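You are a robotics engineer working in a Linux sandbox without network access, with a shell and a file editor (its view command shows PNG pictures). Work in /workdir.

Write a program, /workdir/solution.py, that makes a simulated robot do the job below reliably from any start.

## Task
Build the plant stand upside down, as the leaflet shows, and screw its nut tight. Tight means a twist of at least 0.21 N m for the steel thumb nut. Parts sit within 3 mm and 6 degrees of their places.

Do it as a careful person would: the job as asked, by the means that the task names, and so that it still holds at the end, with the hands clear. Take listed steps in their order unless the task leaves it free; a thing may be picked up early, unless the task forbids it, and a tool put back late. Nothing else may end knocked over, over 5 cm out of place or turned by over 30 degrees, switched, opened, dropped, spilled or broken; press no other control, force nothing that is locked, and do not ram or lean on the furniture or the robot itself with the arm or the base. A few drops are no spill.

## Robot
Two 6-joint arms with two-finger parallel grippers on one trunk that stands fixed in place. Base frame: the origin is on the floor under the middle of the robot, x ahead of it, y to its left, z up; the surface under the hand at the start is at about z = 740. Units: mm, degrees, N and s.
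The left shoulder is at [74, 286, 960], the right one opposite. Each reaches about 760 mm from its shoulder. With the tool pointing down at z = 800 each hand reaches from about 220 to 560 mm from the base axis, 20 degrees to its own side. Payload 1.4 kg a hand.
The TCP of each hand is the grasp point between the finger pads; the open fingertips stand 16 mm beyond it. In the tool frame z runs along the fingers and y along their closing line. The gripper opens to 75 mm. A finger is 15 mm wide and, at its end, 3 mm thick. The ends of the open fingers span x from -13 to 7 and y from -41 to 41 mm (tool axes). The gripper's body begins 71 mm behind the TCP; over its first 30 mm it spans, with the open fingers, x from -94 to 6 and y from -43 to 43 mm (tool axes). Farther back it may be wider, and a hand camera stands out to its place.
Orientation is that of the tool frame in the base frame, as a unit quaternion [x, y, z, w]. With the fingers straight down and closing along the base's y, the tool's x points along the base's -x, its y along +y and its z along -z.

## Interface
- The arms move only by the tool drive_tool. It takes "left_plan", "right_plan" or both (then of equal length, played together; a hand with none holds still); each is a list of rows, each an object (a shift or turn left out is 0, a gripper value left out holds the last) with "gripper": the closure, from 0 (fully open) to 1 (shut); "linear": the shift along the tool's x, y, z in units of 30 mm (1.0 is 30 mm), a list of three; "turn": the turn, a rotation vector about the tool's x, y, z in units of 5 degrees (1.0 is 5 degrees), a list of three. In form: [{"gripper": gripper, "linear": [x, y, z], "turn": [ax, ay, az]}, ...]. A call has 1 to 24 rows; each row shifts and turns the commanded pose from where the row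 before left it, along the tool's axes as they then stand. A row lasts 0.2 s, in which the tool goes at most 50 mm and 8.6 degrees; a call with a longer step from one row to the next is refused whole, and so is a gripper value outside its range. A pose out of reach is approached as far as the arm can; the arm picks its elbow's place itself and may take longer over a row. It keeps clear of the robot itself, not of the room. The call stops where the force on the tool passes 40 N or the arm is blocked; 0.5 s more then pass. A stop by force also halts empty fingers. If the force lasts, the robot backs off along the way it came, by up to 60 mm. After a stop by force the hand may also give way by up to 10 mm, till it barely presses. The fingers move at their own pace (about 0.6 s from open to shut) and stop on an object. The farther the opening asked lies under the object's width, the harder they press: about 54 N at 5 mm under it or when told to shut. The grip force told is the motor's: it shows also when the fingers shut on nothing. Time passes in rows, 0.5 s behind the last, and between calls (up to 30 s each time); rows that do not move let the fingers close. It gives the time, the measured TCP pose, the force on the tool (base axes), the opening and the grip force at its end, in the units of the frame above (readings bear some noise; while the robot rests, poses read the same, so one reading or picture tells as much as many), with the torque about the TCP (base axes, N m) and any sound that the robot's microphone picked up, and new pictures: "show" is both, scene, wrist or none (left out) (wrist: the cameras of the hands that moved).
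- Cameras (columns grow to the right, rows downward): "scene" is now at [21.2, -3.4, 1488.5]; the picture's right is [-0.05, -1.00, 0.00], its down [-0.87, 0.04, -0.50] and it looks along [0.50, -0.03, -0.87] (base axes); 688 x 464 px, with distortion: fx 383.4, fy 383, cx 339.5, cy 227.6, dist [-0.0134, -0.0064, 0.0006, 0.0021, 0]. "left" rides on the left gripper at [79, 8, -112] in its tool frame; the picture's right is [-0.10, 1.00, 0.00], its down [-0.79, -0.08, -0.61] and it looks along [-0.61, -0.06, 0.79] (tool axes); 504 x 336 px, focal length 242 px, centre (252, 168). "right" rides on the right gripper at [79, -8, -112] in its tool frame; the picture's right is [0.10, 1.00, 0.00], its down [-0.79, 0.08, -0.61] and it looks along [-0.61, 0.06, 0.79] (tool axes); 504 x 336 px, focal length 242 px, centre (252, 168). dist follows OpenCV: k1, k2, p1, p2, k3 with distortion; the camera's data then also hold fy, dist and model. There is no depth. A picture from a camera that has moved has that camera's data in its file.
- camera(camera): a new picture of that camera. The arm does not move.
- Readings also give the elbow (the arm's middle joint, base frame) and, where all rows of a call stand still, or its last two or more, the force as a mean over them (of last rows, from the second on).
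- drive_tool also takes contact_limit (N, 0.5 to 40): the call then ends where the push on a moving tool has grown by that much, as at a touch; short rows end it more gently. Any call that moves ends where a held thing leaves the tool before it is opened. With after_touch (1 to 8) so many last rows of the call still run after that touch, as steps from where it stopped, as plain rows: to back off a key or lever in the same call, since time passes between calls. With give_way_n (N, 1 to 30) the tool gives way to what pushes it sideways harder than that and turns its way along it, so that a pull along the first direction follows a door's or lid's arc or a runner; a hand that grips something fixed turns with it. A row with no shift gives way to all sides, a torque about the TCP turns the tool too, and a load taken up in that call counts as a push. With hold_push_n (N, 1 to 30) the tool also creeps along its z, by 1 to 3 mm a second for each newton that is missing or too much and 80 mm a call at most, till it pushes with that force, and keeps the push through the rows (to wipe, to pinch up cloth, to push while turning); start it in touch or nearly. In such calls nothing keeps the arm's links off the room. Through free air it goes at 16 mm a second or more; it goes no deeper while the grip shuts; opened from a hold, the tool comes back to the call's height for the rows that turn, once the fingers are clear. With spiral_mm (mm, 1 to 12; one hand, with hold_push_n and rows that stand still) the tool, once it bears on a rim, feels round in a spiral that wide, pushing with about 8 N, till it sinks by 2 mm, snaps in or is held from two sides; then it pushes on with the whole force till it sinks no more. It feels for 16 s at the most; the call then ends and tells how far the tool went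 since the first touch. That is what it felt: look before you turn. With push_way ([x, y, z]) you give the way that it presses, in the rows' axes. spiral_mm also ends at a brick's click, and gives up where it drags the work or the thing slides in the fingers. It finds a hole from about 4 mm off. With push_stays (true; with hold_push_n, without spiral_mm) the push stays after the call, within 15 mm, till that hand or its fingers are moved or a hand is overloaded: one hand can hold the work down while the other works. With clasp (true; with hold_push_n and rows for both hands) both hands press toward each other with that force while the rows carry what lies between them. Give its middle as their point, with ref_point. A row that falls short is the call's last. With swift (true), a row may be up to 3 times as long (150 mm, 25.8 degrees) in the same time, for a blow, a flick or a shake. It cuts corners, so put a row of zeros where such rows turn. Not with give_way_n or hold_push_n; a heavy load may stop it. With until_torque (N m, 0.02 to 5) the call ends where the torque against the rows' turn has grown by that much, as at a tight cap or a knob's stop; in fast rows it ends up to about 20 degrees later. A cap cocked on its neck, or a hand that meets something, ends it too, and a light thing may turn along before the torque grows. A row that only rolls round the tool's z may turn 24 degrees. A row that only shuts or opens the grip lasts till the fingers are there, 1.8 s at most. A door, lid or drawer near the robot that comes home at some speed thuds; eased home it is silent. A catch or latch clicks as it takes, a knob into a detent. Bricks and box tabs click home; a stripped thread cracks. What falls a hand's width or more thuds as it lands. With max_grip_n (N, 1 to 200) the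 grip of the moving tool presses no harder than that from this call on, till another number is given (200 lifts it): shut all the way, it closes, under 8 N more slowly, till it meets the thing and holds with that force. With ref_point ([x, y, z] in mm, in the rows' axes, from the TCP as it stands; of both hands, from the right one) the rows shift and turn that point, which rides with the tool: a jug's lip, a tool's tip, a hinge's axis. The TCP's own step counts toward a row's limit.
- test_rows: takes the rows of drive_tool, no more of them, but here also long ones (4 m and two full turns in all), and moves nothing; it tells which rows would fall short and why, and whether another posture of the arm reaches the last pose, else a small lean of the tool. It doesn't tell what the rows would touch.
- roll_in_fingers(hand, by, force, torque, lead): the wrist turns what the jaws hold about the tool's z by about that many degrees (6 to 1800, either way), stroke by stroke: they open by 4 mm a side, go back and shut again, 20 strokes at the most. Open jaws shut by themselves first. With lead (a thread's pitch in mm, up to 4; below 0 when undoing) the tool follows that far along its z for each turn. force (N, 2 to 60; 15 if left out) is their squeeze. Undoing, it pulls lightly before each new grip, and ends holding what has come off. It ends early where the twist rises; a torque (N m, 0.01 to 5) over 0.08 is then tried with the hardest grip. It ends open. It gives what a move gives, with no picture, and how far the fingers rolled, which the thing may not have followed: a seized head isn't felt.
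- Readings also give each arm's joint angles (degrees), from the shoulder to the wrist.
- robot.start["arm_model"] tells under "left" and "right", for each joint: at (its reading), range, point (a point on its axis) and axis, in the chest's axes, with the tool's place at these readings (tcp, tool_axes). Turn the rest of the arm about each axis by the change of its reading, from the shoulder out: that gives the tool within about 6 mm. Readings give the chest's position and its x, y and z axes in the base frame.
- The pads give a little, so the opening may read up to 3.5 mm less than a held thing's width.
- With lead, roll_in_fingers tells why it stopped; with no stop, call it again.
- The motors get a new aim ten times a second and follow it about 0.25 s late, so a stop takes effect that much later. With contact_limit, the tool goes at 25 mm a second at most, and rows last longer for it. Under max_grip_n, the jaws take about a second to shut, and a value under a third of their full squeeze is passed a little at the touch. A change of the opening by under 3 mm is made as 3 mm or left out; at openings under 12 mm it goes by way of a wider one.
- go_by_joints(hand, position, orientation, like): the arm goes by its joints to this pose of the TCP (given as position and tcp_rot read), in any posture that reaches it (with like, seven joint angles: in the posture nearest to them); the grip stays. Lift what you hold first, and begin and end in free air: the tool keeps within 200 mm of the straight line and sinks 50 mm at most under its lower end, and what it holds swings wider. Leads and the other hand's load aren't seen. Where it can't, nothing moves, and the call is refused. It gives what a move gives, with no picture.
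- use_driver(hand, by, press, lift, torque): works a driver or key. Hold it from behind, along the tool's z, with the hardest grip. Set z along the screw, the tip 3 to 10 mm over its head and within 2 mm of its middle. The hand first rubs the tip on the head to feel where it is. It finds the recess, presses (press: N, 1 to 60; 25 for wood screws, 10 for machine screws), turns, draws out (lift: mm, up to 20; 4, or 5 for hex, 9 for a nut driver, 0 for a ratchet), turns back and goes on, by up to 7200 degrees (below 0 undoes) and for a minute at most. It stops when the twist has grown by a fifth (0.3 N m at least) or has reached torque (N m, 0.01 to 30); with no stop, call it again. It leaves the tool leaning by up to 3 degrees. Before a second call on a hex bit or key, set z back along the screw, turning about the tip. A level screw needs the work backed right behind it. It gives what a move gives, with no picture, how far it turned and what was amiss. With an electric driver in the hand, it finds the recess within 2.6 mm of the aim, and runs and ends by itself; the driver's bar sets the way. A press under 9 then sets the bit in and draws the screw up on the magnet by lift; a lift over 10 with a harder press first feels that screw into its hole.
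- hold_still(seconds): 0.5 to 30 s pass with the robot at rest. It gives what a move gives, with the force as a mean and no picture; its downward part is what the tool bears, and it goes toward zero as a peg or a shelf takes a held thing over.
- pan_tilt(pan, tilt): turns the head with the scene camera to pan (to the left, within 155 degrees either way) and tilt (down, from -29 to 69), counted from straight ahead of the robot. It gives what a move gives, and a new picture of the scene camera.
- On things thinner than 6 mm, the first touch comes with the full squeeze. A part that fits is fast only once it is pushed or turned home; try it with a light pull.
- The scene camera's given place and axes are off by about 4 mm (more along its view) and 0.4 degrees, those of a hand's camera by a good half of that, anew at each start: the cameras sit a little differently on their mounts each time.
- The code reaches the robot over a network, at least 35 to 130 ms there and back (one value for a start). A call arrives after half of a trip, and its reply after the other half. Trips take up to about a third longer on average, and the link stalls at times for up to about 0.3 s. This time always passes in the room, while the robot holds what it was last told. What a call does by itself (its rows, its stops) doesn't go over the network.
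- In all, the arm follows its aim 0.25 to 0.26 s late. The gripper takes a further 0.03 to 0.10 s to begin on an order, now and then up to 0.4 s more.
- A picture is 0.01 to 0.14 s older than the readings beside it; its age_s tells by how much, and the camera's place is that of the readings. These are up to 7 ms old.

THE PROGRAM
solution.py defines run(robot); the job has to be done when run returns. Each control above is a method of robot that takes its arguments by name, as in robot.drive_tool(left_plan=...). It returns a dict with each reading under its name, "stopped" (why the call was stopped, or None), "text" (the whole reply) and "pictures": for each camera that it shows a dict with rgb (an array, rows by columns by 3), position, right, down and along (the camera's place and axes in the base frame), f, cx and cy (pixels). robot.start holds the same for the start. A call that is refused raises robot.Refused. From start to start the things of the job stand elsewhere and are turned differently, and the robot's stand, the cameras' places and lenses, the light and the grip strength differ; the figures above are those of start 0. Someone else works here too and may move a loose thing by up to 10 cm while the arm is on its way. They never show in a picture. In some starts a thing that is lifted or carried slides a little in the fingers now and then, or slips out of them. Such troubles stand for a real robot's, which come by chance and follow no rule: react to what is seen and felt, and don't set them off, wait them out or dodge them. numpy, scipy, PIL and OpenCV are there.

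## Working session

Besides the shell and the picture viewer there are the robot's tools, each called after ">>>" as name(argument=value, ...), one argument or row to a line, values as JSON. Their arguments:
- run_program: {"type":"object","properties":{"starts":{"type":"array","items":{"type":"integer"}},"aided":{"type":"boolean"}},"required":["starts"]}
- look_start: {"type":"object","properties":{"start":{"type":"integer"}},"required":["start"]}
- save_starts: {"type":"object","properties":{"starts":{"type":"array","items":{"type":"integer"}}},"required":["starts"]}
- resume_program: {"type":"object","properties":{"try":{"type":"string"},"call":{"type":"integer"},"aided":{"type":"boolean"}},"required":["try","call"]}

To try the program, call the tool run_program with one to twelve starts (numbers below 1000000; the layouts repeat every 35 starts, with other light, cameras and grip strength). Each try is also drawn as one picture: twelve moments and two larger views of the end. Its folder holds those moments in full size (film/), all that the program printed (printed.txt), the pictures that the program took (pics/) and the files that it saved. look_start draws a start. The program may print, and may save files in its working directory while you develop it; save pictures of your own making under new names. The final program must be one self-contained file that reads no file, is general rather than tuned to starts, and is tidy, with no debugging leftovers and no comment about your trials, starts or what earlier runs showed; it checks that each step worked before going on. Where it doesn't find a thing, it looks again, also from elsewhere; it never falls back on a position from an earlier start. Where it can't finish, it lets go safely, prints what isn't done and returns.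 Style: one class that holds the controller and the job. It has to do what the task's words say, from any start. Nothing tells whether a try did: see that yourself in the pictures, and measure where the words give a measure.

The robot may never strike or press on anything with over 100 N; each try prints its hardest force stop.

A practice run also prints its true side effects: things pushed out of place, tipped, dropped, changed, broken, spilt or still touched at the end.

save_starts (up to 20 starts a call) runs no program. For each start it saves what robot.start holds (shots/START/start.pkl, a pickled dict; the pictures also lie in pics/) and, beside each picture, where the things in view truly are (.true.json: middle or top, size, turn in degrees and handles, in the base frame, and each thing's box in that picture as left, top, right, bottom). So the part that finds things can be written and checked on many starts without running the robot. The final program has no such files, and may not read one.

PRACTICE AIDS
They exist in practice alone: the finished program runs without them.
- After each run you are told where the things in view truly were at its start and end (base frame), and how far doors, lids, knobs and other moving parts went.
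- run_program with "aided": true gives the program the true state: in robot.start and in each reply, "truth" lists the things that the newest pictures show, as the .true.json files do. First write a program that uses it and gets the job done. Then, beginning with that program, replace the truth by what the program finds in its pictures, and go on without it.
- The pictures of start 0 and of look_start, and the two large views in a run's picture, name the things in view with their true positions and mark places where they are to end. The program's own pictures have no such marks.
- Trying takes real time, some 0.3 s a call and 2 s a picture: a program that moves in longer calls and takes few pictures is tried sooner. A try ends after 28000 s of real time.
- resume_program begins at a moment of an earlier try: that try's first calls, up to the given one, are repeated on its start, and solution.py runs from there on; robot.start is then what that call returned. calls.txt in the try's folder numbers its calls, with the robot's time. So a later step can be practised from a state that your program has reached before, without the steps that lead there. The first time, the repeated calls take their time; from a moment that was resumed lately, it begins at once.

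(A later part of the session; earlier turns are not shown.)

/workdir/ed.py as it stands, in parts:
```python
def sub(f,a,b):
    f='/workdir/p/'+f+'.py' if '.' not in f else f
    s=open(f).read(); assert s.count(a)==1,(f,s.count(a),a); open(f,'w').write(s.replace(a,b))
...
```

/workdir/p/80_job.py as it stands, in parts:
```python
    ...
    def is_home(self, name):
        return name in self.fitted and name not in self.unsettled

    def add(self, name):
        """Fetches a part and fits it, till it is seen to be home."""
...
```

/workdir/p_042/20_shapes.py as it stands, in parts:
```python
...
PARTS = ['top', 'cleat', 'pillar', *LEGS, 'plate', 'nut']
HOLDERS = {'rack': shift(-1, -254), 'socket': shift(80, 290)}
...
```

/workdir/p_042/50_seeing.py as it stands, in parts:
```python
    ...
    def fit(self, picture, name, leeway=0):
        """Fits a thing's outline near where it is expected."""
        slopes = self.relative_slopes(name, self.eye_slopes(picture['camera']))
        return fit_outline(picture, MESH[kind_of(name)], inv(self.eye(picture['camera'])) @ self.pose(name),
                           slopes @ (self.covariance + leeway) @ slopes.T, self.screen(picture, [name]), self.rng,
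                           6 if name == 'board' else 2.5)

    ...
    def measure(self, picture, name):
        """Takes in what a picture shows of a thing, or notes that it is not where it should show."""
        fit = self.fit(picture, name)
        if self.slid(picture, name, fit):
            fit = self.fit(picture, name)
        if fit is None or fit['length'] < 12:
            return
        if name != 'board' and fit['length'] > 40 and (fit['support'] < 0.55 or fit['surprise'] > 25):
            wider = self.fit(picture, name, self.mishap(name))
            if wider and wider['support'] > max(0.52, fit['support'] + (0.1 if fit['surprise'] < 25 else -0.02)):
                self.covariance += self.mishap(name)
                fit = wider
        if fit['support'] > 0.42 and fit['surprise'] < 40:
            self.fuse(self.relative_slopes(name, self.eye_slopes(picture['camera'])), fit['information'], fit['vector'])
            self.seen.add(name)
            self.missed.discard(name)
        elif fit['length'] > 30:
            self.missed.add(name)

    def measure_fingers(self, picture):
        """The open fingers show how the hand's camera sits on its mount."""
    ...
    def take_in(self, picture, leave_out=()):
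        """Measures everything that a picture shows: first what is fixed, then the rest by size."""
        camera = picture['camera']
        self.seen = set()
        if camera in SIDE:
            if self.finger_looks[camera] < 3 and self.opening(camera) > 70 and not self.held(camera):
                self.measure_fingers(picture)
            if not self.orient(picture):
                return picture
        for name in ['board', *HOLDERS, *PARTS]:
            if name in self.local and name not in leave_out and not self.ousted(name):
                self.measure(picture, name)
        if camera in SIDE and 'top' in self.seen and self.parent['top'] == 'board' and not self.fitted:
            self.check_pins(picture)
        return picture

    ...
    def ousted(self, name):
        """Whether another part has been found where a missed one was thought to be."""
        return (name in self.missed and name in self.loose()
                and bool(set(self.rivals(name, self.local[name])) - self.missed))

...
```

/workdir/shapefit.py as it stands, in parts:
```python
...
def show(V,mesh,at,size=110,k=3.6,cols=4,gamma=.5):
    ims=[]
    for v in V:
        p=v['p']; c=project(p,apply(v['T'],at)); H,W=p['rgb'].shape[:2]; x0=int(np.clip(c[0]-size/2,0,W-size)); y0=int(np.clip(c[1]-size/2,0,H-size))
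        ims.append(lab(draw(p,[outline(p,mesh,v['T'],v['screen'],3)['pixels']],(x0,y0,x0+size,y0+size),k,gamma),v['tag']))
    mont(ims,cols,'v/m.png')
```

```bash
cd /workdir && sed -n 1,91p p/50_seeing.py && cat p/85_nut.py && cat xshift.py && cat y14.py
```

```text
    # ------------------------------------------------------------ seeing

    def snap(self, camera):
        return self.note(camera, self.robot.camera(camera=camera)['pictures'][camera])

    def note(self, camera, picture):
        """Takes over the readings that come with a picture."""
        if camera in SIDE:
            self.joints[camera] = joints_for(camera, camera_reading(picture) @ inv(MOUNT[camera]))
        else:
            self.head = camera_reading(picture)
        return {**picture, 'camera': camera}

    def robot_faces(self, camera):
        """The triangles of the robot that can stand in a camera's way."""
        faces = [faces_of([BEAM])]
        for hand in SIDE:
            opening = self.opening(hand) - 2.5 * bool(self.held(hand))
            faces.append(apply(self.pose(hand), fingers_mesh(opening, FINGER_BULK)['faces']))
            faces.append(faces_of(moved_solids(self.pose(hand), [PALM]) if hand == camera else self.arm_solids(hand)))
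        return np.concatenate(faces)

    def screen(self, picture, leave_out):
        """The triangles of everything but some things, in a camera's axes."""
        if 'robot' not in picture:
            picture['robot'] = apply(inv(self.eye(picture['camera'])), self.robot_faces(picture['camera']))
        view = inv(self.eye(picture['camera']))
        return np.concatenate([picture['robot']] + [apply(view @ self.pose(other), MESH[kind_of(other)]['faces'])
                                                    for other in self.local if other not in [*leave_out, 'board']])

    def free_view(self, picture, things):
        """A mask of the pixels that neither the robot nor these things cover."""
        solids = [BEAM] + self.solids(things)
        for hand in SIDE:
            solids += moved_solids(self.pose(hand), [PALM, *finger_solids(self.opening(hand))])
            solids += self.arm_solids(hand) * (hand != picture['camera'])
        return 1 - cv2.dilate(cover(picture, moved_solids(inv(self.eye(picture['camera'])), solids)), np.ones((3, 3)))

    def fit(self, picture, name, leeway=0):
        """Fits a thing's outline near where it is expected."""
        slopes = self.relative_slopes(name, self.eye_slopes(picture['camera']))
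        return fit_outline(picture, MESH[kind_of(name)], inv(self.eye(picture['camera'])) @ self.pose(name),
                           slopes @ (self.covariance + leeway) @ slopes.T, self.screen(picture, [name]), self.rng,
                           6 if name == 'board' else 2.5)

    def mishap(self, name):
        """How far a part may have slid or been pushed without notice."""
        parent = self.parent[name]
        if parent in SIDE:
            return self.leeway(name, (3, 0.3, 3.5), (0.8, 7, 0.8), self.pose(parent))
        if parent == 'board':
            return self.leeway(name, (5, 5, 0.2), (0.3, 0.3, 5))
        if name in self.unsettled:
            return self.leeway(name, (0.5, 0.5, 4), (2, 2, 1.5))
        if name in self.fitted:
            return self.leeway(name, (0.2, 0.2, 4), (0.6, 0.6, 1)) + self.leeway('top', (3, 3, 0), (0, 0, 3))
        return self.leeway(name, (1.5, 1.5, 4), (1.5, 1.5, 2))

    def slides(self, name):
        """Other poses on its parent that a held part, one let go over its seat, or a holder may have slid to."""
        local = self.local[name]
        if name in HOLDERS and name in self.missed:
            x, y, yaw = grid(*[np.arange(-100, 101, 20)] * 2, [-24, -12, 0, 12, 24])
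            return list(shift(x, y) @ local @ rz(yaw))
        if self.parent[name] in SIDE:
            downward = unit(-self.pose(self.parent[name])[2, :3] * [1, 0, 1])
            return [shift(*mm * downward) @ shift(z=8) @ ry(angle) @ shift(z=-8) @ local
                    for mm, angle in zip(*grid([0, 6, 12, 18, 24], [0, -12, 12]))]
        if name in self.unsettled:
            above = (inv(self.unsettled[name]) @ local)[2, 3]
            heights = np.arange(0, above + 6, 5)
            if name not in LEGS:
                return list(local @ shift(z=heights - above))
            return [self.unsettled[name] @ shift(z=z) @ LEG_SAG @ ry(sag) for z in heights for sag in (0, 4, 9)
                    if 3 * sag <= z]
        return []

    def slid(self, picture, name, expected):
        """Tries the ways in which a part may have slid. If one fits clearly better, the part is taken to sit so."""
        before, support = self.local[name], expected['support'] if expected and expected['length'] > 12 else 0
        best = (evidence(expected) + 4, before)
        for local in self.slides(name) if support < 0.8 else []:
            self.local[name] = local
            fit = self.fit(picture, name, self.mishap(name))
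            if evidence(fit) > best[0] and fit['support'] - 6 / fit['length'] > max(0.52, support + 0.06):
                best = (evidence(fit), inv(self.pose(self.parent[name])) @ self.eye(picture['camera']) @ fit['pose'])
        self.local[name] = best[1]
        if best[1] is not before:
            self.covariance += self.mishap(name)
        return best[1] is not before


    # ------------------------------------------------------------ screwing

    def on_nut(self, bearings, lean):
        """Tool poses that hold the nut anywhere on its way down the thread."""
        return shift(*(self.pose('top') @ NUT_HOME)[:3, 3]) @ pinch(0, 4, bearings, lean)

    def choose_stroke(self):
        """The hand, the clockwise bearings and the lean of the longest stroke that can turn the nut."""
        best = (60, None)
        for hand in SIDE:
            x, y, _ = (self.pose('top') - shoulder(hand))[:3, 3]
            bearings = np.degrees(np.arctan2(y, x)) + np.arange(120, -121, -8)
            points = hand_skin(hand, 44)
            around = self.obstacles(hand, ['plate', 'nut'], False)
            for lean in (15, 20, 25, 30):
                q = self.joints_to(hand, self.on_nut(bearings, lean))
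                good = (joint_room(q) > 9) & (q[:, 2] > 45) & (self.clearance(hand, q, points, around) > 8)
                run = max((np.array(run)[good[run]] for run in np.split(np.arange(len(q)), np.flatnonzero(~good))),
                          key=len)
                spare = max(len(run) - 21, 0)
                run = run[spare // 2:][:21]
                if 8 * len(run) - 2 * (lean - 15) > best[0]:
                    best = (8 * len(run) - 2 * (lean - 15), (hand, bearings[run], lean))
        return best[1]

    def follow_stand(self, cameras):
        """Measures the stand and its nut anew, after the stand may have been turned along."""
        self.jolt()
        self.loosen('top', (1, 1, 0), (0, 0, 2))
        self.loosen('nut', (0.1, 0.1, 0.6), (0.2, 0.2, 0))
        for camera in cameras:
            picture = self.snap(camera)
            if camera == cameras[0]:
                self.local['top'] = self.spun(picture, self.whole('top'), np.arange(-42, 9, 1.5), self.local['top'],
                                              self.screen(picture, self.riders('top')))
            self.take_in(picture)

    def stroke(self, hand, tools, idle):
        """Turns the gripped nut through tool poses. Gives the twist that it took at the end, in N m.

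        While the nut runs freely, the readings of the twist are added to idle: they are the joints' friction.
        From just above its home, the hand presses the stand onto the board so that it does not turn along.
        """
        high = self.height('nut', NUT_HOME) > 1.3
        at, push, twists = 0, 1.5, [0.0] * 3
        while at < len(tools) - 1 and np.mean(twists[-3:]) < TWIST and twists[-1] < 1.5 * TWIST:
            if twists[-1] > 0.17 or not high:
                push = 8 + 0.5 * max(sum(twist > 0.2 for twist in twists) - 4, 0)
            count = 5 if push < 2 else 2 if twists[-1] < 0.17 else 1
            part = tools[at + 1:at + 1 + count]
            at += count
            if not self.follow(hand, np.r_[part, [part[-1]] * 2], free=False, push=push):
                break
            reading = self.reply[hand + '_ft_torque'][2]
            twists.append(reading - np.median(idle))
            if push < 2:
                idle.append(reading)
        self.drive(hand, [self.wanted[hand]] * 2, free=False,
                   push=np.array([push / 2, 0]) * (not self.reply['stopped']))
        self.say('stroke', np.round(twists[3:], 2).tolist(), 'push', push, 'idle', np.median(idle))
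        return np.mean(sorted(twists)[-3:])

    def screw(self):
        """Screws the nut down, stroke by stroke. Gives the twist at which it came tight; None if it did not."""
        plan = self.choose_stroke()
        if plan is None:
            raise RuntimeError('the nut is out of reach for turning')
        hand, bearings, lean = plan
        middle = len(bearings) // 2
        tools = self.on_nut(bearings, lean)
        needed = self.arm_room(hand, np.r_[tools[::4], tools[-1:], backed_off(tools[middle:middle + 1], 30)])
        self.make_room(hand, tools[::4])
        self.grip(hand, 48)
        if not self.reach(hand, backed_off(tools[middle], 25)):
            return None
        self.grip(OTHER[hand], FULL_OPENING)
        watching = self.go_and_see(OTHER[hand], apply(self.pose('nut'), [(0, 0, 0), (0, 0, -7)]), [200, 240, 280, 330],
                                   [5, 15, 25, 35], lambda sights: 3 * np.abs(sights[:, 2] + 0.2), needed)
        cameras = [hand, OTHER[hand]][:1 + watching]
        self.follow_stand(cameras)
        if self.stand_lost():
            return None
        self.line(hand, self.on_nut(bearings[middle], lean), mm=6)
        idle, reached, tight = [0.1], 0.0, False
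        for _ in range(45):
            tools = self.on_nut(bearings, lean)
            self.follow(hand, tools[np.argmin(angle_of(inv(tools) @ self.goal(hand)))::-1])
            self.follow_stand(cameras)
            if self.stand_lost():
                break
            tools = self.on_nut(bearings, lean)
            self.settle(hand, tools[0], 1.2)
            if abs(self.grip(hand, 0) - 28.6) < 2:
                reached = self.stroke(hand, tools, idle)
            self.drive(hand, [self.joints[hand]], free=False)
            self.grip(hand, 44)
            self.say('nut at', self.offset('nut', NUT_HOME), 'top', self.pose('top')[:3, 3], heading(self.pose('top')))
            tight = reached >= TWIST and self.height('nut', NUT_HOME) < 3
            if tight:
                break
        self.line(hand, backed_off(self.goal(hand), 20), mm=6)
        return reached if tight else None

    def tighten(self):
        """Screws the nut tight, wherever the stand has got to."""
        for _ in range(3):
            if self.stand_lost():
                self.require('top')
            reached = self.screw()
            if reached:
                print(f'The stand is built, and its nut took a twist of {reached:.2f} N m.')
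                return
        raise RuntimeError('the nut does not come tight')

class Shifter(Dev):
    def say(s,*a):
        super().say(*a)
        if a and a[0]=='STOPPED': LOG.write(traceback.format_exc())
    def tighten(s):
        a=s.rng.uniform(0,6.28); s.local['top']=shift(38*np.cos(a),38*np.sin(a))@s.local['top']; s.say('BELIEF SHIFTED',a); super().tighten()
Dev=Shifter
import glob,re,numpy as np
rows=[]
for f in sorted(glob.glob('/workdir/runs/04[0-4]*/log.txt')+glob.glob('/workdir/runs/039*/log.txt')):
    fitted=set(); shifted=False
    for l in open(f):
        m=re.search(r'MARK (\w+)_done',l)
        if m: fitted.add(m[1])
        if 'BELIEF' in l: shifted=True
        if 'locate top True' in l: shifted=False
        if ' look ' in l and fitted:
            a,_,miss=l.partition('MISSED'); d={}
            for n,s,ln,su in re.findall(r'(?:WIDE-)?(top|cleat|pillar|leg\d|plate|nut):([\d.]+)/(\d+)/(\d+)',a):
                if (n=='top' or n in fitted) and int(ln)>=12: d[n]=max(d.get(n,(0,0)),(float(s),int(ln)))
            L=sum(v[1] for v in d.values())
            if L: rows.append((shifted,sum(v[0]*v[1] for v in d.values())/L,sum(v[1] for v in d.values() if v[0]>.42)/L,L,f[14:27],l[:22],len(fitted),'top' in miss))
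for sh in (False,True):
    r=[x for x in rows if x[0]==sh and x[3]>60]
    print(sh,len(r),np.percentile([x[1] for x in r],[0,.1,1,5,50,95,100]).round(2),np.percentile([x[2] for x in r],[0,.1,1,5,50,95,100]).round(2))
for x in sorted([x for x in rows if not x[0] and x[3]>60],key=lambda x:x[1])[:24]: print(f'{x[1]:.2f} {x[2]:.2f}',*x[3:])
print('normal, partly seen'); 
for x in sorted([x for x in rows if not x[0] and 0<x[2]<0.72 and '044_start317' not in x[4]],key=lambda x:x[2]): print(f'{x[1]:.2f} {x[2]:.2f}',*x[3:])
print('shifted',sorted(round(x[2],2) for x in rows if x[0] and x[3]>60))
```

```bash
cd /workdir && grep -n "stand_lost\|def require\|def riders\|self.missed\b" p/*.py && grep -n "def require" -A40 p/*.py && cat p/90_run.py && cat mk.sh && cat ed.py
```

```text
p/40_state.py:33:        self.seen, self.missed = set(), set()
p/40_state.py:123:        self.missed.discard(name)
p/40_state.py:150:    def riders(self, carrier):
p/50_seeing.py:62:        if name in HOLDERS and name in self.missed:
p/50_seeing.py:107:            self.missed.discard(name)
p/50_seeing.py:109:            self.missed.add(name)
p/50_seeing.py:180:        self.parent, self.local, self.seen, self.missed = {}, {}, set(), set()
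p/50_seeing.py:210:        return [*self.riders(name), *self.missed, 'nut']
p/50_seeing.py:293:        return (name in self.missed and name in self.loose()
p/50_seeing.py:294:                and bool(set(self.rivals(name, self.local[name])) - self.missed))
p/50_seeing.py:331:            rivals = [self.fit(picture, other) for other in self.rivals(name, local) if other not in self.missed]
p/50_seeing.py:342:        self.missed.update(self.rivals(name, self.local[name]))
p/80_job.py:12:            if name not in self.local or name in self.missed:
p/80_job.py:38:            if name not in self.local or name in self.missed:
p/80_job.py:110:            if name in self.local and (name not in self.missed or self.parent[name] == 'rack'):
p/80_job.py:116:                self.missed.add(name)
p/80_job.py:127:            self.missed.discard(name)
p/80_job.py:130:    def require(self, name):
p/80_job.py:135:            if other in self.missed and np.linalg.norm(self.middle(other) - self.middle(name)) < 220:
p/80_job.py:152:        if name in self.missed:
p/80_job.py:163:            self.missed.add(name)
p/80_job.py:178:            self.missed.add(name)
p/80_job.py:239:        self.missed.add(name)
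p/80_job.py:252:            self.missed.add(name)
p/80_job.py:277:    def stand_lost(self):
p/80_job.py:279:        return 'top' not in self.local or 'top' in self.missed and not self.seen & set(self.fitted)
p/80_job.py:378:        return not self.stand_lost() and bool(self.choose_seat(name, seat))
p/80_job.py:423:            if name in self.missed or np.sqrt(self.covariance[self.slot[name], self.slot[name]][2, 2]) > 0.8:
p/80_job.py:426:        self.say(name, 'seated at', self.offset(name, seat), name in self.missed)
p/80_job.py:427:        if name in self.missed:
p/80_job.py:442:        if self.parent.get(name) not in [*SIDE, 'rack'] or self.parent[name] == 'rack' and name in self.missed:
p/80_job.py:456:        return not self.stand_lost()
p/80_job.py:466:            if self.stand_lost():
p/80_job.py:478:                if place and not self.stand_lost():
p/85_nut.py:82:        if self.stand_lost():
p/85_nut.py:90:            if self.stand_lost():
p/85_nut.py:108:            if self.stand_lost():
p/80_job.py:130:    def require(self, name):
p/80_job.py-131-        """Locates a part, and those near it that are not where they were."""
p/80_job.py-132-        if not self.locate(name):
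p/80_job.py-133-            raise RuntimeError(f'the {name} is not found')
p/80_job.py-134-        for other in self.loose():
p/80_job.py-135-            if other in self.missed and np.linalg.norm(self.middle(other) - self.middle(name)) < 220:
p/80_job.py-136-                self.locate(other)
p/80_job.py-137-
p/80_job.py-138-    # ------------------------------------------------------------ taking and letting go
p/80_job.py-139-
p/80_job.py-140-    def take(self, name, hand, grasp, width):
p/80_job.py-141-        """Grips a part. False if it is not where it was, or the fingers do not close on it."""
p/80_job.py-142-        kind = kind_of(name)
p/80_job.py-143-        self.make_room(hand, [backed_off(self.pose(name) @ grasp, mm) for mm in (0, 45)])
p/80_job.py-144-        if abs(self.opening(hand) - opening_for(kind, width)) > 4:
p/80_job.py-145-            self.grip(hand, opening_for(kind, width))
p/80_job.py-146-        if not self.reach(hand, backed_off(self.pose(name) @ grasp, 45)):
p/80_job.py-147-            self.failed[hand].append(self.pose(name) @ grasp)
p/80_job.py-148-            return False
p/80_job.py-149-        if self.parent[name] == 'board':
p/80_job.py-150-            self.loosen(name, (2.5, 2.5, 0), (0, 0, 2.5))
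p/80_job.py-151-        self.look(hand)
p/80_job.py-152-        if name in self.missed:
p/80_job.py-153-            return False
p/80_job.py-154-        reached = self.line(hand, backed_off(self.pose(name) @ grasp, 14))
p/80_job.py-155-        self.look(hand)
p/80_job.py-156-        reached = reached and self.line(hand, self.pose(name) @ grasp, mm=5)
p/80_job.py-157-        if reached:
p/80_job.py-158-            self.settle(hand, self.pose(name) @ grasp, 1.3)
p/80_job.py-159-        else:
p/80_job.py-160-            self.failed[hand].append(self.pose(name) @ grasp)
p/80_job.py-161-        if not reached or abs(self.grip(hand, 0) - width + 1) > 3:
p/80_job.py-162-            self.let_go(hand, width)
p/80_job.py-163-            self.missed.add(name)
p/80_job.py-164-            return False
p/80_job.py-165-        tool = self.pose(hand)
p/80_job.py-166-        self.attach(name, hand)
p/80_job.py-167-        self.loosen(name, (0.6, 2, 0.6), (1.5, 0.7, 1.5), tool)
p/80_job.py-168-        self.constrain(hand, name, grasp, (20, 0.3, 20), (3 if kind in ROUND else 0.5, 20, 3 if kind in ROUND else 0.5))
p/80_job.py-169-        self.width[hand] = self.opening(hand)
p/80_job.py-170-        return True

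def run(robot):
    StandBuilder(robot).build()
#!/bin/bash
# mk.sh [resume.pkl|-] [stop tag|-] [extra file]: development build of solution.py
cd /workdir; r=${1:--}; t=${2:--}
(cat p/[1-8]*.py; echo; [ $r = - ] && echo "RESUME=None" || echo "RESUME='/workdir/$r'"; echo "STOP='$t'"; cat dev.py $3) > solution.py
python -m pyflakes solution.py 2>/dev/null; python -c "import ast;ast.parse(open('solution.py').read())"
[ $r = - ] || python -c "import pickle;print('call',pickle.load(open('$r','rb'))[0])"
def sub(f,a,b):
    f='/workdir/p/'+f+'.py' if '.' not in f else f
    s=open(f).read(); assert s.count(a)==1,(f,s.count(a),a); open(f,'w').write(s.replace(a,b))
def cut(f,a,b,new):
    f='/workdir/p/'+f+'.py' if '.' not in f else f
    s=open(f).read(); assert s.count(a)==1,(f,s.count(a),a); i=s.index(a); j=s.index(b,i+1) if b else len(s); open(f,'w').write(s[:i]+new+s[j:])
```

```bash
cd /workdir && sed -n 1,129p p/80_job.py && sed -n 360,520p p/80_job.py && grep -n "def measure" -A22 dev.py; grep -n "def take_in" -A22 dev.py
```

```text
    # ------------------------------------------------------------ finding the parts

    def loose(self):
        return [name for name in PARTS if name not in self.fitted and self.parent.get(name, 'board') == 'board']

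    def survey(self):
        """Looks over the table with the scene camera, and searches for the parts that are not where expected."""
        for hand in SIDE:
            self.park(hand)
        picture = self.look('scene')
        for name in self.loose():
            if name not in self.local or name in self.missed:
                self.find(picture, name)

    def begin(self):
        """Finds the board and the parts, and learns how far the arms' readings are off."""
        picture = self.note('scene', self.reply['pictures']['scene'])
        for pan in (0, -45, 45, None):
            if self.find_board(picture):
                break
            if pan is None:
                raise RuntimeError('the board is not found')
            picture = self.note('scene', self.robot.pan_tilt(pan=pan, tilt=58)['pictures']['scene'])
        self.find(picture, 'top')
        for hand in SIDE:
            self.park(hand)
        x, y, _ = apply(self.pose('board'), (0, 70, 0))
        reply = self.robot.pan_tilt(pan=float(np.degrees(np.arctan2(y, x))), tilt=60)
        self.covariance[self.slot['scene', 'mount'], self.slot['scene', 'mount']] += spread(1, 0.15)
        picture = self.note('scene', reply['pictures']['scene'])
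        if not self.find_board(picture):
            raise RuntimeError('the board is not made out')
        for name in self.loose():
            self.find(picture, name)
        for hand in SIDE:
            self.calibrate(hand)
        for name in self.loose():
            if name not in self.local or name in self.missed:
                self.locate(name)

    def calibrate(self, hand):
        """Looks at the board from three sides, so that the filter learns an arm's errors.

        If a picture does not suit what the others have taught, the learning starts anew.
        """
        targets = apply(self.pose('board'), [(20, 170 * SIDE[hand], 20)])
        ahead = (targets[0] - shoulder(hand)[:3, 3]) * [1, 1, 0]
        good = 0
        for aside, height, reach in [(0, 60, 400), (-60, 45, 350), (60, 45, 350)] * 3:
            wanted = apply(rz(aside), unit(ahead)) * np.cos(np.radians(height)) - UP * np.sin(np.radians(height))
            if good < 3 and self.go_and_see(hand, targets, [reach, reach + 50], [height - 10, height, height + 10],
                                            lambda sights: 6 * np.linalg.norm(sights - wanted, axis=1)):
                picture = self.look(hand)
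                if len(self.seen) < 3:
                    for error, prior in ARM_ERRORS.items():
                        self.covariance[self.slot[hand, error], self.slot[hand, error]] += prior
                    self.take_in(picture)
                    good = 0
                good += len(self.seen) >= 3
        if self.doubt(hand) > 10:
            raise RuntimeError(f'the {hand} camera does not make out the board')
        self.park(hand)

    def close_look(self, point, reach, cost, leave_out=()):
        """A picture of a point from about this far, by the nearest free hand that can take one. Else None."""
        targets = point + np.array([(0, 0, 0)] * 4 + [(1, 0, 0), (0, 1, 0), (-1, 0, 0), (0, -1, 0)]) * reach / 5
        for hand in sorted(self.free_hands(), key=lambda hand: np.linalg.norm(point - shoulder(hand)[:3, 3])):
            if not self.held(OTHER[hand]):
                self.park(OTHER[hand])
            if self.opening(hand) < 60:
                self.grip(hand, FULL_OPENING)
            if self.go_and_see(hand, targets, [reach, reach + 40, reach + 90], range(20, 71, 10),
                               lambda sights: cost(sights) + self.rng.uniform(0, 0.3, len(sights))):
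                return self.look(hand, leave_out)
        return None

    def middle(self, name):
        return apply(self.pose(name), MIDDLE[kind_of(name)])

    def lies_flat(self, name):
        """Whether a part stands upright or upside down on the board, away from its edges."""
        local = self.local[name]
        inside = (np.abs(apply(local, MIDDLE[kind_of(name)])[:2]) < [140, 380]).all()
        return inside and abs(wrap(tilt(local), 180)) < 3 and abs(apply(local, SKIN[kind_of(name)])[:, 2].min()) < 2

    def examine(self, name):
        """Finds a part anew from close by, where it is expected: from two sides unless it lies flat."""
        reach = 300 if name == 'top' else 210
        if self.parent[name] == 'rack':
            self.close_look(self.middle(name), reach, lambda sights: 2 * sights[:, 2])
            return name in self.seen
        first = self.close_look(self.middle(name), reach, lambda sights: 2 * sights[:, 2], self.riders(name))
        if first is None or not self.find(first, name):
            return False
        if self.lies_flat(name):
            return True
        sight = unit(self.middle(name) - self.eye(first['camera'])[:3, 3])
        second = self.close_look(self.middle(name), reach, lambda sights: 6 * np.abs(sights @ sight - 0.6),
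                                 self.riders(name))
        return second is None or self.find(second, name, first)

    def locate(self, name):
        """Makes sure from close by how a part lies. If it is not there, searches the whole table for it.

        False if it is not found; then it is not reckoned with any more.
        """
        self.false_leads = []
        spots = [(0, 380), (-60, 130), (60, -100), (0, -400), (-120, 500), (130, 500), (60, 100)]
        for spot in [None] * 3 + spots + [None]:
            if name in self.local and (name not in self.missed or self.parent[name] == 'rack'):
                if self.examine(name):
                    return True
                for hand in SIDE:
                    self.failed[hand].append(self.pose(hand))
                self.attach(name, 'board')
                self.missed.add(name)
                self.false_leads.append(apply(self.local[name], MIDDLE[kind_of(name)]))
            if spot is None:
                self.survey()
            else:
                picture = self.close_look(apply(self.pose('board'), (*spot, 0)), 360, lambda sights: 2 * sights[:, 2])
                if picture:
                    self.find(picture, name)
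        if name != 'top':
            for known in (self.parent, self.local):
                known.pop(name, None)
            self.missed.discard(name)
        return False

            self.follow(hand, [self.tool_over(name, seat @ rock, z) for rock, z in zip(rocking, heights)], free=False,
                        push=push)
            now = self.height(name, seat)
            stalls = stalls + 1 if before - now < 0.7 else 0
            if not self.holding(hand) or stalls > (0 if now < 1.2 else 4) or above and now < above + 2:
                return
            push = np.clip(push + 0.3 * (now - wanted) + bool(stalls), 2 if now < 4 else 0.5, 6)
            step = np.clip(1.5 * (before - now) + 3, 3 + 4 * bool(stalls), 24)

    def hover(self, name, seat):
        """Brings a held part over its seat, with room for it to slide in the fingers, and measures it there."""
        hand, depth = self.parent[name], SEATS[kind_of(name)][2]
        self.make_room(hand, [self.tool_over(name, seat, z) for z in (depth + 16, depth / 2, 0)])
        tools = np.array([self.tool_over(name, seat, depth + above) for above in (28, 22, 15)])
        if not self.reach(hand, tools[np.argmax(np.minimum(joint_room(self.joints_to(hand, tools)), 8))]):
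            return False
        self.jolt()
        self.measure_held(hand, hand)
        return not self.stand_lost() and bool(self.choose_seat(name, seat))

    def fit_part(self, name, seat):
        """Leads a held part to a seat and lets it go there. If it does not go in, it is lifted clear again."""
        hand, gate, depth = self.parent[name], GATES[kind_of(name)], SEATS[kind_of(name)][2]
        if not self.hover(name, seat):
            return
        if gate < depth - 1:
            self.line(hand, self.tool_over(name, seat, depth + 6))
            self.line(hand, self.tool_over(name, seat, gate + 20), mm=8)
        watcher = self.watch(name, seat, gate)
        self.measure_held(hand, watcher)
        self.mark(f'{name}_gate')
        entered = self.choose_seat(name, seat) and self.enter(name, seat, gate, watcher)
        if not self.bring_home(name, hand, seat, entered, [hand, watcher]) and watcher in SIDE:
            self.failed[watcher].append(self.pose(watcher))

    def bring_home(self, name, hand, seat, entered, cameras):
        """Slides a part that has entered as far down as its hand can, lets it go, and looks at it.

        False if it stays too high up for that; then it is lifted clear.
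        """
        parent, _, depth = SEATS[kind_of(name)]
        place = entered and self.choose_seat(name, seat)
        if place:
            self.lower(name, seat, place[1])
        *aside, height = self.offset(name, seat)
        if height > LET_GO_BY[kind_of(name)] + 3 if self.held(hand) else np.hypot(*aside) > 5:
            self.line(hand, shift(z=depth + 20 - height) @ self.pose(hand), mm=6)
            return False
        self.attach(name, parent)
        self.fitted.append(name)
        self.unsettled[name] = seat
        self.let_go(hand, self.width[hand])
        resting = seat @ shift(z=max(height, 0)) @ (LEG_SAG if name in LEGS else np.eye(4))
        self.put(name, parent, resting, spread((0.5, 0.5, 2), (0.7, 0.7, 1.5)))
        self.jolt()
        for camera in cameras:
            self.look(camera)
        return True

    def check_seat(self, name, tolerance):
        """Sees whether a part that was let go on the stand is home. If it stands higher, slides it on down."""
        seat = self.unsettled[name]
        for _ in range(3):
            if name in self.missed or np.sqrt(self.covariance[self.slot[name], self.slot[name]][2, 2]) > 0.8:
                self.jolt()
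                self.close_look(self.middle(name), 220, lambda sights: -3 * sights[:, 2])
        self.say(name, 'seated at', self.offset(name, seat), name in self.missed)
        if name in self.missed:
            self.attach(name, 'board')
            self.fitted.remove(name)
            del self.unsettled[name]
        elif self.height(name, seat) < tolerance:
            del self.unsettled[name]
        else:
            choice = self.choose(name, np.array([[self.pose(name), self.pose(self.parent[name]) @ seat]]))
            if choice and self.take(name, *choice[1:4]):
                self.fitted.remove(name)
                del self.unsettled[name]
                self.bring_home(name, choice[1], seat, True, [choice[1]])

    def prepare(self, name):
        """Sets the stand or a part elsewhere if that makes the part easier to fit. True if it can be fetched now."""
        if self.parent.get(name) not in [*SIDE, 'rack'] or self.parent[name] == 'rack' and name in self.missed:
            self.require(name)
        cost, stand_target = self.plan(name)
        if cost > EASY[kind_of(name)] + 5:
            rest = self.choose_rest(name, min(cost - 2, 30))
            if rest is not None:
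                self.move_part(name, rest)
                return False
        if stand_target is not None:
            self.require('top')
            self.move_stand(stand_target)
        elif self.parent[name] in SIDE:
            self.put_down(self.parent[name])
            return False
        return not self.stand_lost()

    def is_home(self, name):
        return name in self.fitted and name not in self.unsettled

    def add(self, name):
        """Fetches a part and fits it, till it is seen to be home."""
        self.failed = {hand: [] for hand in SIDE}
        in_vain = 0
        for attempt in range(14):
            if self.stand_lost():
                self.require('top')
            if name not in self.fitted:
                if not self.choose_seat(name) and self.prepare(name):
                    choice = self.choose(name, self.ways_in(name))
                    if choice:
                        self.fetch(name, choice)
                    elif self.parent[name] != 'board' or not self.shove(name):
                        in_vain += 1
                    if in_vain > 2:
                        raise RuntimeError(f'the {name} cannot be grasped where it lies')
                place = self.choose_seat(name)
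                if place and not self.stand_lost():
                    self.fit_part(name, place[0])
            if name in self.unsettled:
                self.check_seat(name, min(1.6 + 0.3 * attempt, 2.5))
            if self.is_home(name):
                self.mark(f'{name}_done')
                return
        raise RuntimeError(f'the {name} does not go into its place')

    def add_all(self, names):
        """Fits the parts of one step of the leaflet. A part that fails is tried once more after the others."""
        for name in names:
            if not self.is_home(name):
                try:
                    self.add(name)
                except RuntimeError as trouble:
                    self.say('PUT OFF', trouble)
                    self.empty_hands()
        for name in names:
            if not self.is_home(name):
                self.add(name)

    def empty_hands(self):
        for hand in SIDE:
            if self.held(hand):
                self.put_down(hand)

    def mark(self, tag):
        pass

    def build(self):
        """Does the job. Where it cannot, it frees its hands and tells what is left."""
        try:
            if 'board' not in self.local:
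                self.begin()
                self.mark('begun')
            for names in (['cleat'], ['pillar'], LEGS, ['plate'], ['nut']):
                self.add_all(names)
            self.tighten()
            self.mark('tight')
        except Exception as trouble:
            left = [name for name in PARTS[1:] if not self.is_home(name)]
            print(f'Stopped: {trouble}. Not fitted: {", ".join(left) or "nothing"}. The nut is not tight.')
39:    def take_in(s,p,leave_out=()):
40-        super().take_in(p,leave_out); s.shot(p); h=p['camera']
41-        s.say('look',h,f'doubt {s.doubt(h):.1f}' if h in SIDE else '',' '.join(p.pop('notes',[])),'MISSED '+','.join(s.missed) if s.missed else ''); return p
42-    def find(s,p,name,*a):
43-        ok=super().find(p,name,*a); s.shot(p)
44-        s.say('find',name,ok,*((s.pose(name)[:3,3],f'yaw {heading(s.pose(name)):.0f} tilt {tilt(s.pose(name)):.0f}') if ok else ()),' '.join(p.pop('notes',[]))); return ok
45-    def travel(s,h,T):
46-        ok=super().travel(h,T)
47-        if not ok: s.say('TRAVEL FAILED',h,T[:3,3])
48-        return ok
49-    def take(s,name,h,G,w):
50-        s.say('take',name,h,f'lean {180-tilt(G):.0f}',G[:3,3]); ok=super().take(name,h,G,w); s.say(' took',ok,f'gap {s.opening(h)}',tw(inv(G)@inv(s.local[name])) if ok else ''); return ok
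51-    def move_stand(s,T):
52-        s.say('move stand',s.pose('top')[:3,3],f"{heading(s.pose('top')):.0f} ->",T[:3,3],f'{heading(T):.0f}'); super().move_stand(T); s.say(' stand at',s.pose('top')[:3,3],f"{heading(s.pose('top')):.0f}")
53-    def shove(s,n):
54-        s.say('shove',n,s.pose(n)[:3,3]); ok=super().shove(n); s.say(' shoved',ok); return ok
55-    def put_down(s,h):
56-        s.say('put down',s.held(h)); super().put_down(h)
57-    def locate(s,n):
58-        ok=super().locate(n); s.say('locate',n,ok); return ok
59-    def move_part(s,n,T):
60-        s.say('move part',n,s.pose(n)[:3,3],'->',T[:3,3],T[:3,2]); super().move_part(n,T)
61-    def enter(s,name,seat,gate,*a):
```

```bash
cd /workdir && cat > fx33.py <<'EOF'
from ed import *
sub('50_seeing','''        """Takes in what a picture shows of a thing, or notes that it is not where it should show."""
''','''        """Takes in what a picture shows of a thing, or notes that it is not where it should show.

        Gives the length of the outline that should show.
        """
''')
sub('50_seeing','''        if fit is None or fit['length'] < 12:
            return
        if name != 'board' and''','''        if fit is None or fit['length'] < 12:
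            return 0
        if name != 'board' and''')
sub('50_seeing','''        elif fit['length'] > 30:
            self.missed.add(name)
''','''        elif fit['length'] > 30:
            self.missed.add(name)
        return fit['length']
''')
sub('50_seeing','''        for name in ['board', *HOLDERS, *PARTS]:
            if name in self.local and name not in leave_out and not self.ousted(name):
                self.measure(picture, name)
''','''        lengths = {name: self.measure(picture, name) for name in ['board', *HOLDERS, *PARTS]
                   if name in self.local and name not in leave_out and not self.ousted(name)}
        stand = {name for name in lengths if name == 'top' or self.is_home(name)}
        if sum(map(lengths.get, stand & self.seen)) < 0.65 * sum(map(lengths.get, stand)) - 20:
            self.seen -= {'top', *self.fitted}  # so little of the stand fits that this is chance
            self.missed.add('top')
''')
EOF
python fx33.py && sed -n 20,40p dev.py && ./mk.sh - - xshift.py && grep -n "def find" -A42 p/50_seeing.py | sed -n 45,110p
```

```text
    def mark(s,tag):
        os.makedirs('st',exist_ok=True); pickle.dump((s.robot.n,s.dump()),open(f'st/{tag}.pkl','wb')); s.say('MARK',tag)
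        if tag==STOP: raise KeyboardInterrupt
    def note(s,camera,picture):
        p=super().note(camera,picture); os.makedirs('pk',exist_ok=True)
        pickle.dump((s.dump(),p),open(f'pk/{s.robot.n:03d}.pkl','wb')); return p
    def fit(s,picture,name,*a):
        f=super().fit(picture,name,*a)
        if f and f['length']>=12: picture.setdefault('notes',[]).append(f"{'WIDE-' if a else ''}{name}:{f['support']:.2f}/{f['length']:.0f}/{f['surprise']:.0f}")
        return f
    def slid(s,p,name,e):
        notes=list(p.get('notes',[])); before=s.local[name]; r=super().slid(p,name,e); p['notes']=notes
        if r: s.say('SLID',name,p['camera'],tw(shift(z=-8)@s.local[name]@inv(before)@shift(z=8)))
        return r
    def shot(s,p,suffix=''):
        v=inv(s.eye(p['camera'])); im=cv2.resize((255*(p['rgb'][:,:,::-1]/255.)**.8).astype(np.uint8),None,fx=2,fy=2,interpolation=cv2.INTER_CUBIC)
        for n in s.local:
            for u,w in outline(p,MESH[kind_of(n)],v@s.pose(n),s.screen(p,[n]),4)['pixels']: cv2.circle(im,(int((u+.5)*32-8),int((w+.5)*32-8)),12,(0,0,255) if n in s.missed else (255,0,255),-1,cv2.LINE_AA,4)
        os.makedirs('ov',exist_ok=True); cv2.imwrite(f'ov/{s.robot.n:03d}.jpg',im,[1,88])
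    def take_in(s,p,leave_out=()):
        super().take_in(p,leave_out); s.shot(p); h=p['camera']
303:    def find(self, picture, name, earlier=None):
304-        """Searches a whole picture for a loose part. If it shows, the part's place starts anew from there.
305-
306-        If the part was found in an earlier picture, the pose has to suit both.
307-        """
308-        kind = kind_of(name)
309-        riders = self.riders(name)
310-        picture['view'] = inv(self.eye(picture['camera'])) @ self.pose('board')
311-        picture['screen'] = self.screen(picture, self.see_through(name))
312-        mesh = self.whole(name)
313-        period = 360 if set(riders[1:]) & set(LEGS) else SPIN.get(kind, 0)
314-        expected = apply(self.local[name], MIDDLE[kind]) if self.parent.get(name) == 'board' else np.full(3, np.inf)
315-
316-        def refit(shown, local, covariance):
317-            fit = fit_outline(shown, mesh, shown['view'] @ local, covariance, shown['screen'], self.rng)
318-            if fit is None or fit['length'] < 12:
319-                return 0, local, covariance
320-            narrowed = inv(inv(covariance) + fit['information']) + spread(0.5, 0.5)
321-            return fit['support'] - 2 / fit['length'], inv(shown['view']) @ fit['pose'], narrowed
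322-
323-        least = 0.6 if kind == 'cleat' and picture['camera'] in SIDE else 0.35  # The cleat has the table's colour.
324-        found = []
325-        for region, (local, height, lean) in self.candidates(picture, name):
326-            height, lean = (6, max(lean, 5)) if earlier else (height, lean)
327-            covariance = turned(inv(level(local)) @ local,
328-                                spread((7 if kind == 'cleat' else 4, 4, height), (lean, lean, 7)))
329-            support, local, narrowed = refit(picture, local, covariance)
330-            if support and period:
331-                local = self.spun(picture, mesh, np.arange(0, period, 4), local, picture['screen'])
332-                covariance = covariance + spread(0, (0, 0, 4))
333-                support, local, narrowed = refit(picture, local, covariance)
334-            if support > 0.35 and earlier:
335-                before, local, covariance = refit(earlier, local, 2 * narrowed)
336-                support, local, _ = refit(picture, local, covariance)
337-                support = (2 * min(support, before) + max(support, before)) / 3
338-            rivals = [self.fit(picture, other) for other in self.rivals(name, local) if other not in self.missed]
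339-            if support > max([least] + [fit['support'] for fit in rivals if fit]):
340-                score = region + 1.5 * support - 0.3 * (tilt(local) > 50 and kind in ('cleat', 'plate', 'nut'))
341-                middle = apply(local, MIDDLE[kind])
342-                away = np.linalg.norm(middle - expected)
343-                score += 0.25 * (away < 25) - bool(earlier and away > 60)
344-                doubt = 0.2 * sum(np.linalg.norm(middle - place) < 25 for place in self.false_leads)
345-                found += [(score - doubt, local, turned(inv(local), covariance))] * bool(score > 1.05)
```

>>> run_program(
  starts=[317,321,322,323,324,325],
)

```text
start 317: the program ran to its end; ended at 918 s after 656 calls; force stops 0; side effects: none; picture: runs/045_start317/film.png
truly, at the start (base frame, mm): round stand top middle [408.0, 170.0, 839.0], turned 179.0 degrees; maple cleat middle [322.0, 342.0, 761.0], turned 107.0 degrees; turned pillar middle [523.0, 404.0, 815.0], turned -71.0 degrees; curved walnut leg middle [502.0, -141.0, 810.0], turned 0.0 degrees; curved walnut leg middle [502.0, -197.0, 810.0], turned 0.0 degrees; curved walnut leg middle [502.0, -253.0, 810.0], turned 0.0 degrees; curved walnut leg middle [502.0, -309.0, 810.0], turned 0.0 degrees; brass leg plate middle [549.0, 199.0, 758.0], turned -90.0 degrees; steel thumb nut middle [423.0, 411.0, 760.0], turned -17.0 degrees; pillar holder middle [559.0, 319.0, 763.0], turned -90.0 degrees; leg holder middle [477.0, -225.0, 768.0], turned -90.0 degrees; plant stand board middle [478.0, 29.0, 746.0], turned -90.0 degrees
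truly, at the end (base frame, mm): round stand top middle [368.0, -13.0, 839.0], turned -32.0 degrees; maple cleat middle [368.0, -13.0, 777.0], turned 147.0 degrees; turned pillar middle [368.0, -13.0, 833.0], turned -35.0 degrees; curved walnut leg middle [315.0, 24.0, 904.0], turned 145.0 degrees; curved walnut leg middle [331.0, -66.0, 904.0], turned -125.0 degrees; curved walnut leg middle [405.0, 40.0, 904.0], turned 55.0 degrees; curved walnut leg middle [421.0, -50.0, 904.0], turned -35.0 degrees; brass leg plate middle [368.0, -13.0, 903.0], turned -118.0 degrees; steel thumb nut middle [368.0, -13.0, 917.0], turned 162.0 degrees; leg holder middle [477.0, -225.0, 768.0], turned -90.0 degrees; pillar holder middle [559.0, 319.0, 763.0], turned -90.0 degrees
The stand is built, and its nut took a twist of 0.36 N m.
fitted ['cleat', 'pillar', 'leg1', 'leg2', 'leg3', 'leg4', 'plate', 'nut'] real 1424s cpu 115s

start 321: the program ran to its end; ended at 968 s after 654 calls; force stops 0; side effects: none; picture: runs/045_start321/film.png
truly, at the start (base frame, mm): round stand top middle [428.0, 40.0, 839.0], turned -90.0 degrees; maple cleat middle [289.0, 216.0, 761.0], turned -114.0 degrees; turned pillar middle [456.0, 553.0, 763.0], turned 60.0 degrees; curved walnut leg middle [411.0, -129.0, 810.0], turned 0.0 degrees; curved walnut leg middle [410.0, -185.0, 810.0], turned 0.0 degrees; curved walnut leg middle [410.0, -241.0, 810.0], turned 0.0 degrees; curved walnut leg middle [409.0, -297.0, 810.0], turned 0.0 degrees; brass leg plate middle [498.0, 219.0, 758.0], turned 63.0 degrees; steel thumb nut middle [264.0, 382.0, 760.0], turned -124.0 degrees; leg holder middle [385.0, -213.0, 768.0], turned -90.0 degrees; pillar holder middle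 [470.0, 330.0, 763.0], turned -90.0 degrees; plant stand board middle [388.0, 41.0, 746.0], turned -90.0 degrees; plant stand leaflet middle [689.0, 116.0, 873.0], turned -89.0 degrees
truly, at the end (base frame, mm): round stand top middle [293.0, 21.0, 839.0], turned 177.0 degrees; maple cleat middle [292.0, 21.0, 777.0], turned -2.0 degrees; turned pillar middle [292.0, 21.0, 833.0], turned -4.0 degrees; curved walnut leg middle [228.0, 26.0, 904.0], turned 176.0 degrees; curved walnut leg middle [288.0, -43.0, 904.0], turned -94.0 degrees; curved walnut leg middle [357.0, 17.0, 904.0], turned -4.0 degrees; curved walnut leg middle [297.0, 86.0, 904.0], turned 86.0 degrees; brass leg plate middle [293.0, 21.0, 903.0], turned -1.0 degrees; steel thumb nut middle [293.0, 21.0, 917.0], turned 15.0 degrees; pillar holder middle [470.0, 330.0, 763.0], turned -90.0 degrees; leg holder middle [384.0, -215.0, 768.0], turned -90.0 degrees
The stand is built, and its nut took a twist of 0.40 N m.
fitted ['cleat', 'pillar', 'leg1', 'leg2', 'leg3', 'leg4', 'plate', 'nut'] real 1512s cpu 109s

start 322: the program ran to its end; ended at 1002 s after 695 calls; force stops 0; side effects: none; picture: runs/045_start322/film.png
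truly, at the start (base frame, mm): round stand top middle [529.0, -16.0, 839.0], turned -89.0 degrees; maple cleat middle [353.0, 108.0, 761.0], turned -96.0 degrees; turned pillar middle [376.0, 335.0, 815.0], turned 36.0 degrees; curved walnut leg middle [517.0, -186.0, 810.0], turned 1.0 degrees; curved walnut leg middle [518.0, -242.0, 810.0], turned 1.0 degrees; curved walnut leg middle [519.0, -298.0, 810.0], turned 1.0 degrees; curved walnut leg middle [520.0, -354.0, 810.0], turned 1.0 degrees; brass leg plate middle [537.0, 134.0, 758.0], turned -21.0 degrees; steel thumb nut middle [355.0, 242.0, 760.0], turned 82.0 degrees; plant stand board middle [489.0, -16.0, 746.0], turned -89.0 degrees; leg holder middle [493.0, -270.0, 768.0], turned -89.0 degrees; pillar holder middle [564.0, 275.0, 763.0], turned -89.0 degrees
truly, at the end (base frame, mm): round stand top middle [415.0, -41.0, 839.0], turned 33.0 degrees; maple cleat middle [415.0, -41.0, 777.0], turned 33.0 degrees; turned pillar middle [415.0, -41.0, 833.0], turned 121.0 degrees; curved walnut leg middle [360.0, -75.0, 904.0], turned -149.0 degrees; curved walnut leg middle [382.0, 14.0, 904.0], turned 121.0 degrees; curved walnut leg middle [471.0, -8.0, 904.0], turned 31.0 degrees; curved walnut leg middle [448.0, -97.0, 904.0], turned -59.0 degrees; brass leg plate middle [415.0, -41.0, 903.0], turned -76.0 degrees; steel thumb nut middle [415.0, -41.0, 917.0], turned -78.0 degrees; leg holder middle [493.0, -271.0, 768.0], turned -89.0 degrees
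The stand is built, and its nut took a twist of 0.35 N m.
fitted ['cleat', 'pillar', 'leg1', 'leg2', 'leg3', 'leg4', 'plate', 'nut'] real 1547s cpu 116s

start 323: the program ran to its end; ended at 916 s after 661 calls; force stops 0; side effects: none; picture: runs/045_start323/film.png
truly, at the start (base frame, mm): round stand top middle [475.0, -20.0, 839.0], turned -90.0 degrees; maple cleat middle [331.0, 53.0, 761.0], turned -68.0 degrees; turned pillar middle [444.0, 390.0, 769.0], turned 45.0 degrees; curved walnut leg middle [459.0, -190.0, 810.0], turned 0.0 degrees; curved walnut leg middle [459.0, -246.0, 810.0], turned 0.0 degrees; curved walnut leg middle [459.0, -302.0, 810.0], turned 0.0 degrees; curved walnut leg middle [459.0, -358.0, 810.0], turned 0.0 degrees; brass leg plate middle [541.0, 133.0, 758.0], turned 80.0 degrees; steel thumb nut middle [553.0, 357.0, 760.0], turned 43.0 degrees; leg holder middle [434.0, -274.0, 768.0], turned -90.0 degrees; plant stand board middle [435.0, -20.0, 746.0], turned -90.0 degrees; pillar holder middle [515.0, 270.0, 763.0], turned -90.0 degrees; plant stand leaflet middle [721.0, -101.0, 873.0], turned -93.0 degrees
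truly, at the end (base frame, mm): round stand top middle [364.0, -4.0, 839.0], turned 29.0 degrees; maple cleat middle [365.0, -5.0, 777.0], turned 29.0 degrees; turned pillar middle [365.0, -5.0, 833.0], turned -63.0 degrees; curved walnut leg middle [308.0, -34.0, 904.0], turned -153.0 degrees; curved walnut leg middle [335.0, 53.0, 904.0], turned 117.0 degrees; curved walnut leg middle [422.0, 25.0, 904.0], turned 27.0 degrees; curved walnut leg middle [395.0, -62.0, 904.0], turned -63.0 degrees; brass leg plate middle [364.0, -4.0, 903.0], turned 33.0 degrees; steel thumb nut middle [364.0, -4.0, 917.0], turned -98.0 degrees; leg holder middle [434.0, -274.0, 768.0], turned -90.0 degrees; pillar holder middle [515.0, 270.0, 763.0], turned -90.0 degrees
The stand is built, and its nut took a twist of 0.37 N m.
fitted ['cleat', 'pillar', 'leg1', 'leg2', 'leg3', 'leg4', 'plate', 'nut'] real 1416s cpu 106s

start 324: the program ran to its end; ended at 1081 s after 865 calls; force stops 0; side effects: none; picture: runs/045_start324/film.png
truly, at the start (base frame, mm): round stand top middle [530.0, 42.0, 839.0], turned -89.0 degrees; maple cleat middle [370.0, 214.0, 761.0], turned -163.0 degrees; turned pillar middle [693.0, 370.0, 764.0], turned -84.0 degrees; curved walnut leg middle [517.0, -128.0, 810.0], turned 1.0 degrees; curved walnut leg middle [518.0, -184.0, 810.0], turned 1.0 degrees; curved walnut leg middle [518.0, -240.0, 810.0], turned 1.0 degrees; curved walnut leg middle [519.0, -296.0, 810.0], turned 1.0 degrees; brass leg plate middle [618.0, 181.0, 758.0], turned -13.0 degrees; steel thumb nut middle [396.0, 284.0, 760.0], turned -103.0 degrees; plant stand board middle [490.0, 42.0, 746.0], turned -89.0 degrees; pillar holder middle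 [565.0, 333.0, 763.0], turned -89.0 degrees; leg holder middle [493.0, -212.0, 768.0], turned -89.0 degrees
truly, at the end (base frame, mm): round stand top middle [383.0, 5.0, 839.0], turned 60.0 degrees; maple cleat middle [383.0, 5.0, 777.0], turned 59.0 degrees; turned pillar middle [383.0, 5.0, 833.0], turned 57.0 degrees; curved walnut leg middle [348.0, -50.0, 904.0], turned -123.0 degrees; curved walnut leg middle [329.0, 40.0, 904.0], turned 147.0 degrees; curved walnut leg middle [418.0, 59.0, 904.0], turned 57.0 degrees; curved walnut leg middle [438.0, -30.0, 904.0], turned -33.0 degrees; brass leg plate middle [383.0, 5.0, 903.0], turned -94.0 degrees; steel thumb nut middle [383.0, 5.0, 917.0], turned -155.0 degrees; leg holder middle [493.0, -212.0, 768.0], turned -89.0 degrees; pillar holder middle [565.0, 333.0, 763.0], turned -89.0 degrees
The stand is built, and its nut took a twist of 0.37 N m.
fitted ['cleat', 'pillar', 'leg1', 'leg2', 'leg3', 'leg4', 'plate', 'nut'] real 1638s cpu 112s

start 325: the program ran to its end; ended at 1068 s after 723 calls; force stops 0; side effects: none; picture: runs/045_start325/film.png
truly, at the start (base frame, mm): round stand top middle [527.0, 0.0, 839.0], turned -92.0 degrees; maple cleat middle [386.0, 100.0, 761.0], turned -74.0 degrees; turned pillar middle [385.0, 288.0, 815.0], turned 26.0 degrees; curved walnut leg middle [506.0, -169.0, 810.0], turned -2.0 degrees; curved walnut leg middle [505.0, -225.0, 810.0], turned -2.0 degrees; curved walnut leg middle [503.0, -281.0, 810.0], turned -2.0 degrees; curved walnut leg middle [502.0, -337.0, 810.0], turned -2.0 degrees; brass leg plate middle [597.0, 142.0, 758.0], turned -11.0 degrees; steel thumb nut middle [485.0, 352.0, 760.0], turned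 -138.0 degrees; leg holder middle [479.0, -253.0, 768.0], turned -92.0 degrees; plant stand board middle [487.0, 1.0, 746.0], turned -92.0 degrees; pillar holder middle [574.0, 289.0, 763.0], turned -92.0 degrees
truly, at the end (base frame, mm): round stand top middle [387.0, -9.0, 839.0], turned 33.0 degrees; maple cleat middle [387.0, -9.0, 777.0], turned 33.0 degrees; turned pillar middle [387.0, -9.0, 833.0], turned 121.0 degrees; curved walnut leg middle [332.0, -43.0, 904.0], turned -149.0 degrees; curved walnut leg middle [353.0, 46.0, 904.0], turned 121.0 degrees; curved walnut leg middle [442.0, 24.0, 904.0], turned 31.0 degrees; curved walnut leg middle [420.0, -65.0, 904.0], turned -59.0 degrees; brass leg plate middle [386.0, -9.0, 903.0], turned -65.0 degrees; steel thumb nut middle [387.0, -9.0, 917.0], turned 130.0 degrees; leg holder middle [479.0, -253.0, 768.0], turned -92.0 degrees
The stand is built, and its nut took a twist of 0.35 N m.
fitted ['cleat', 'pillar', 'leg1', 'leg2', 'leg3', 'leg4', 'plate', 'nut'] real 1602s cpu 111s
```

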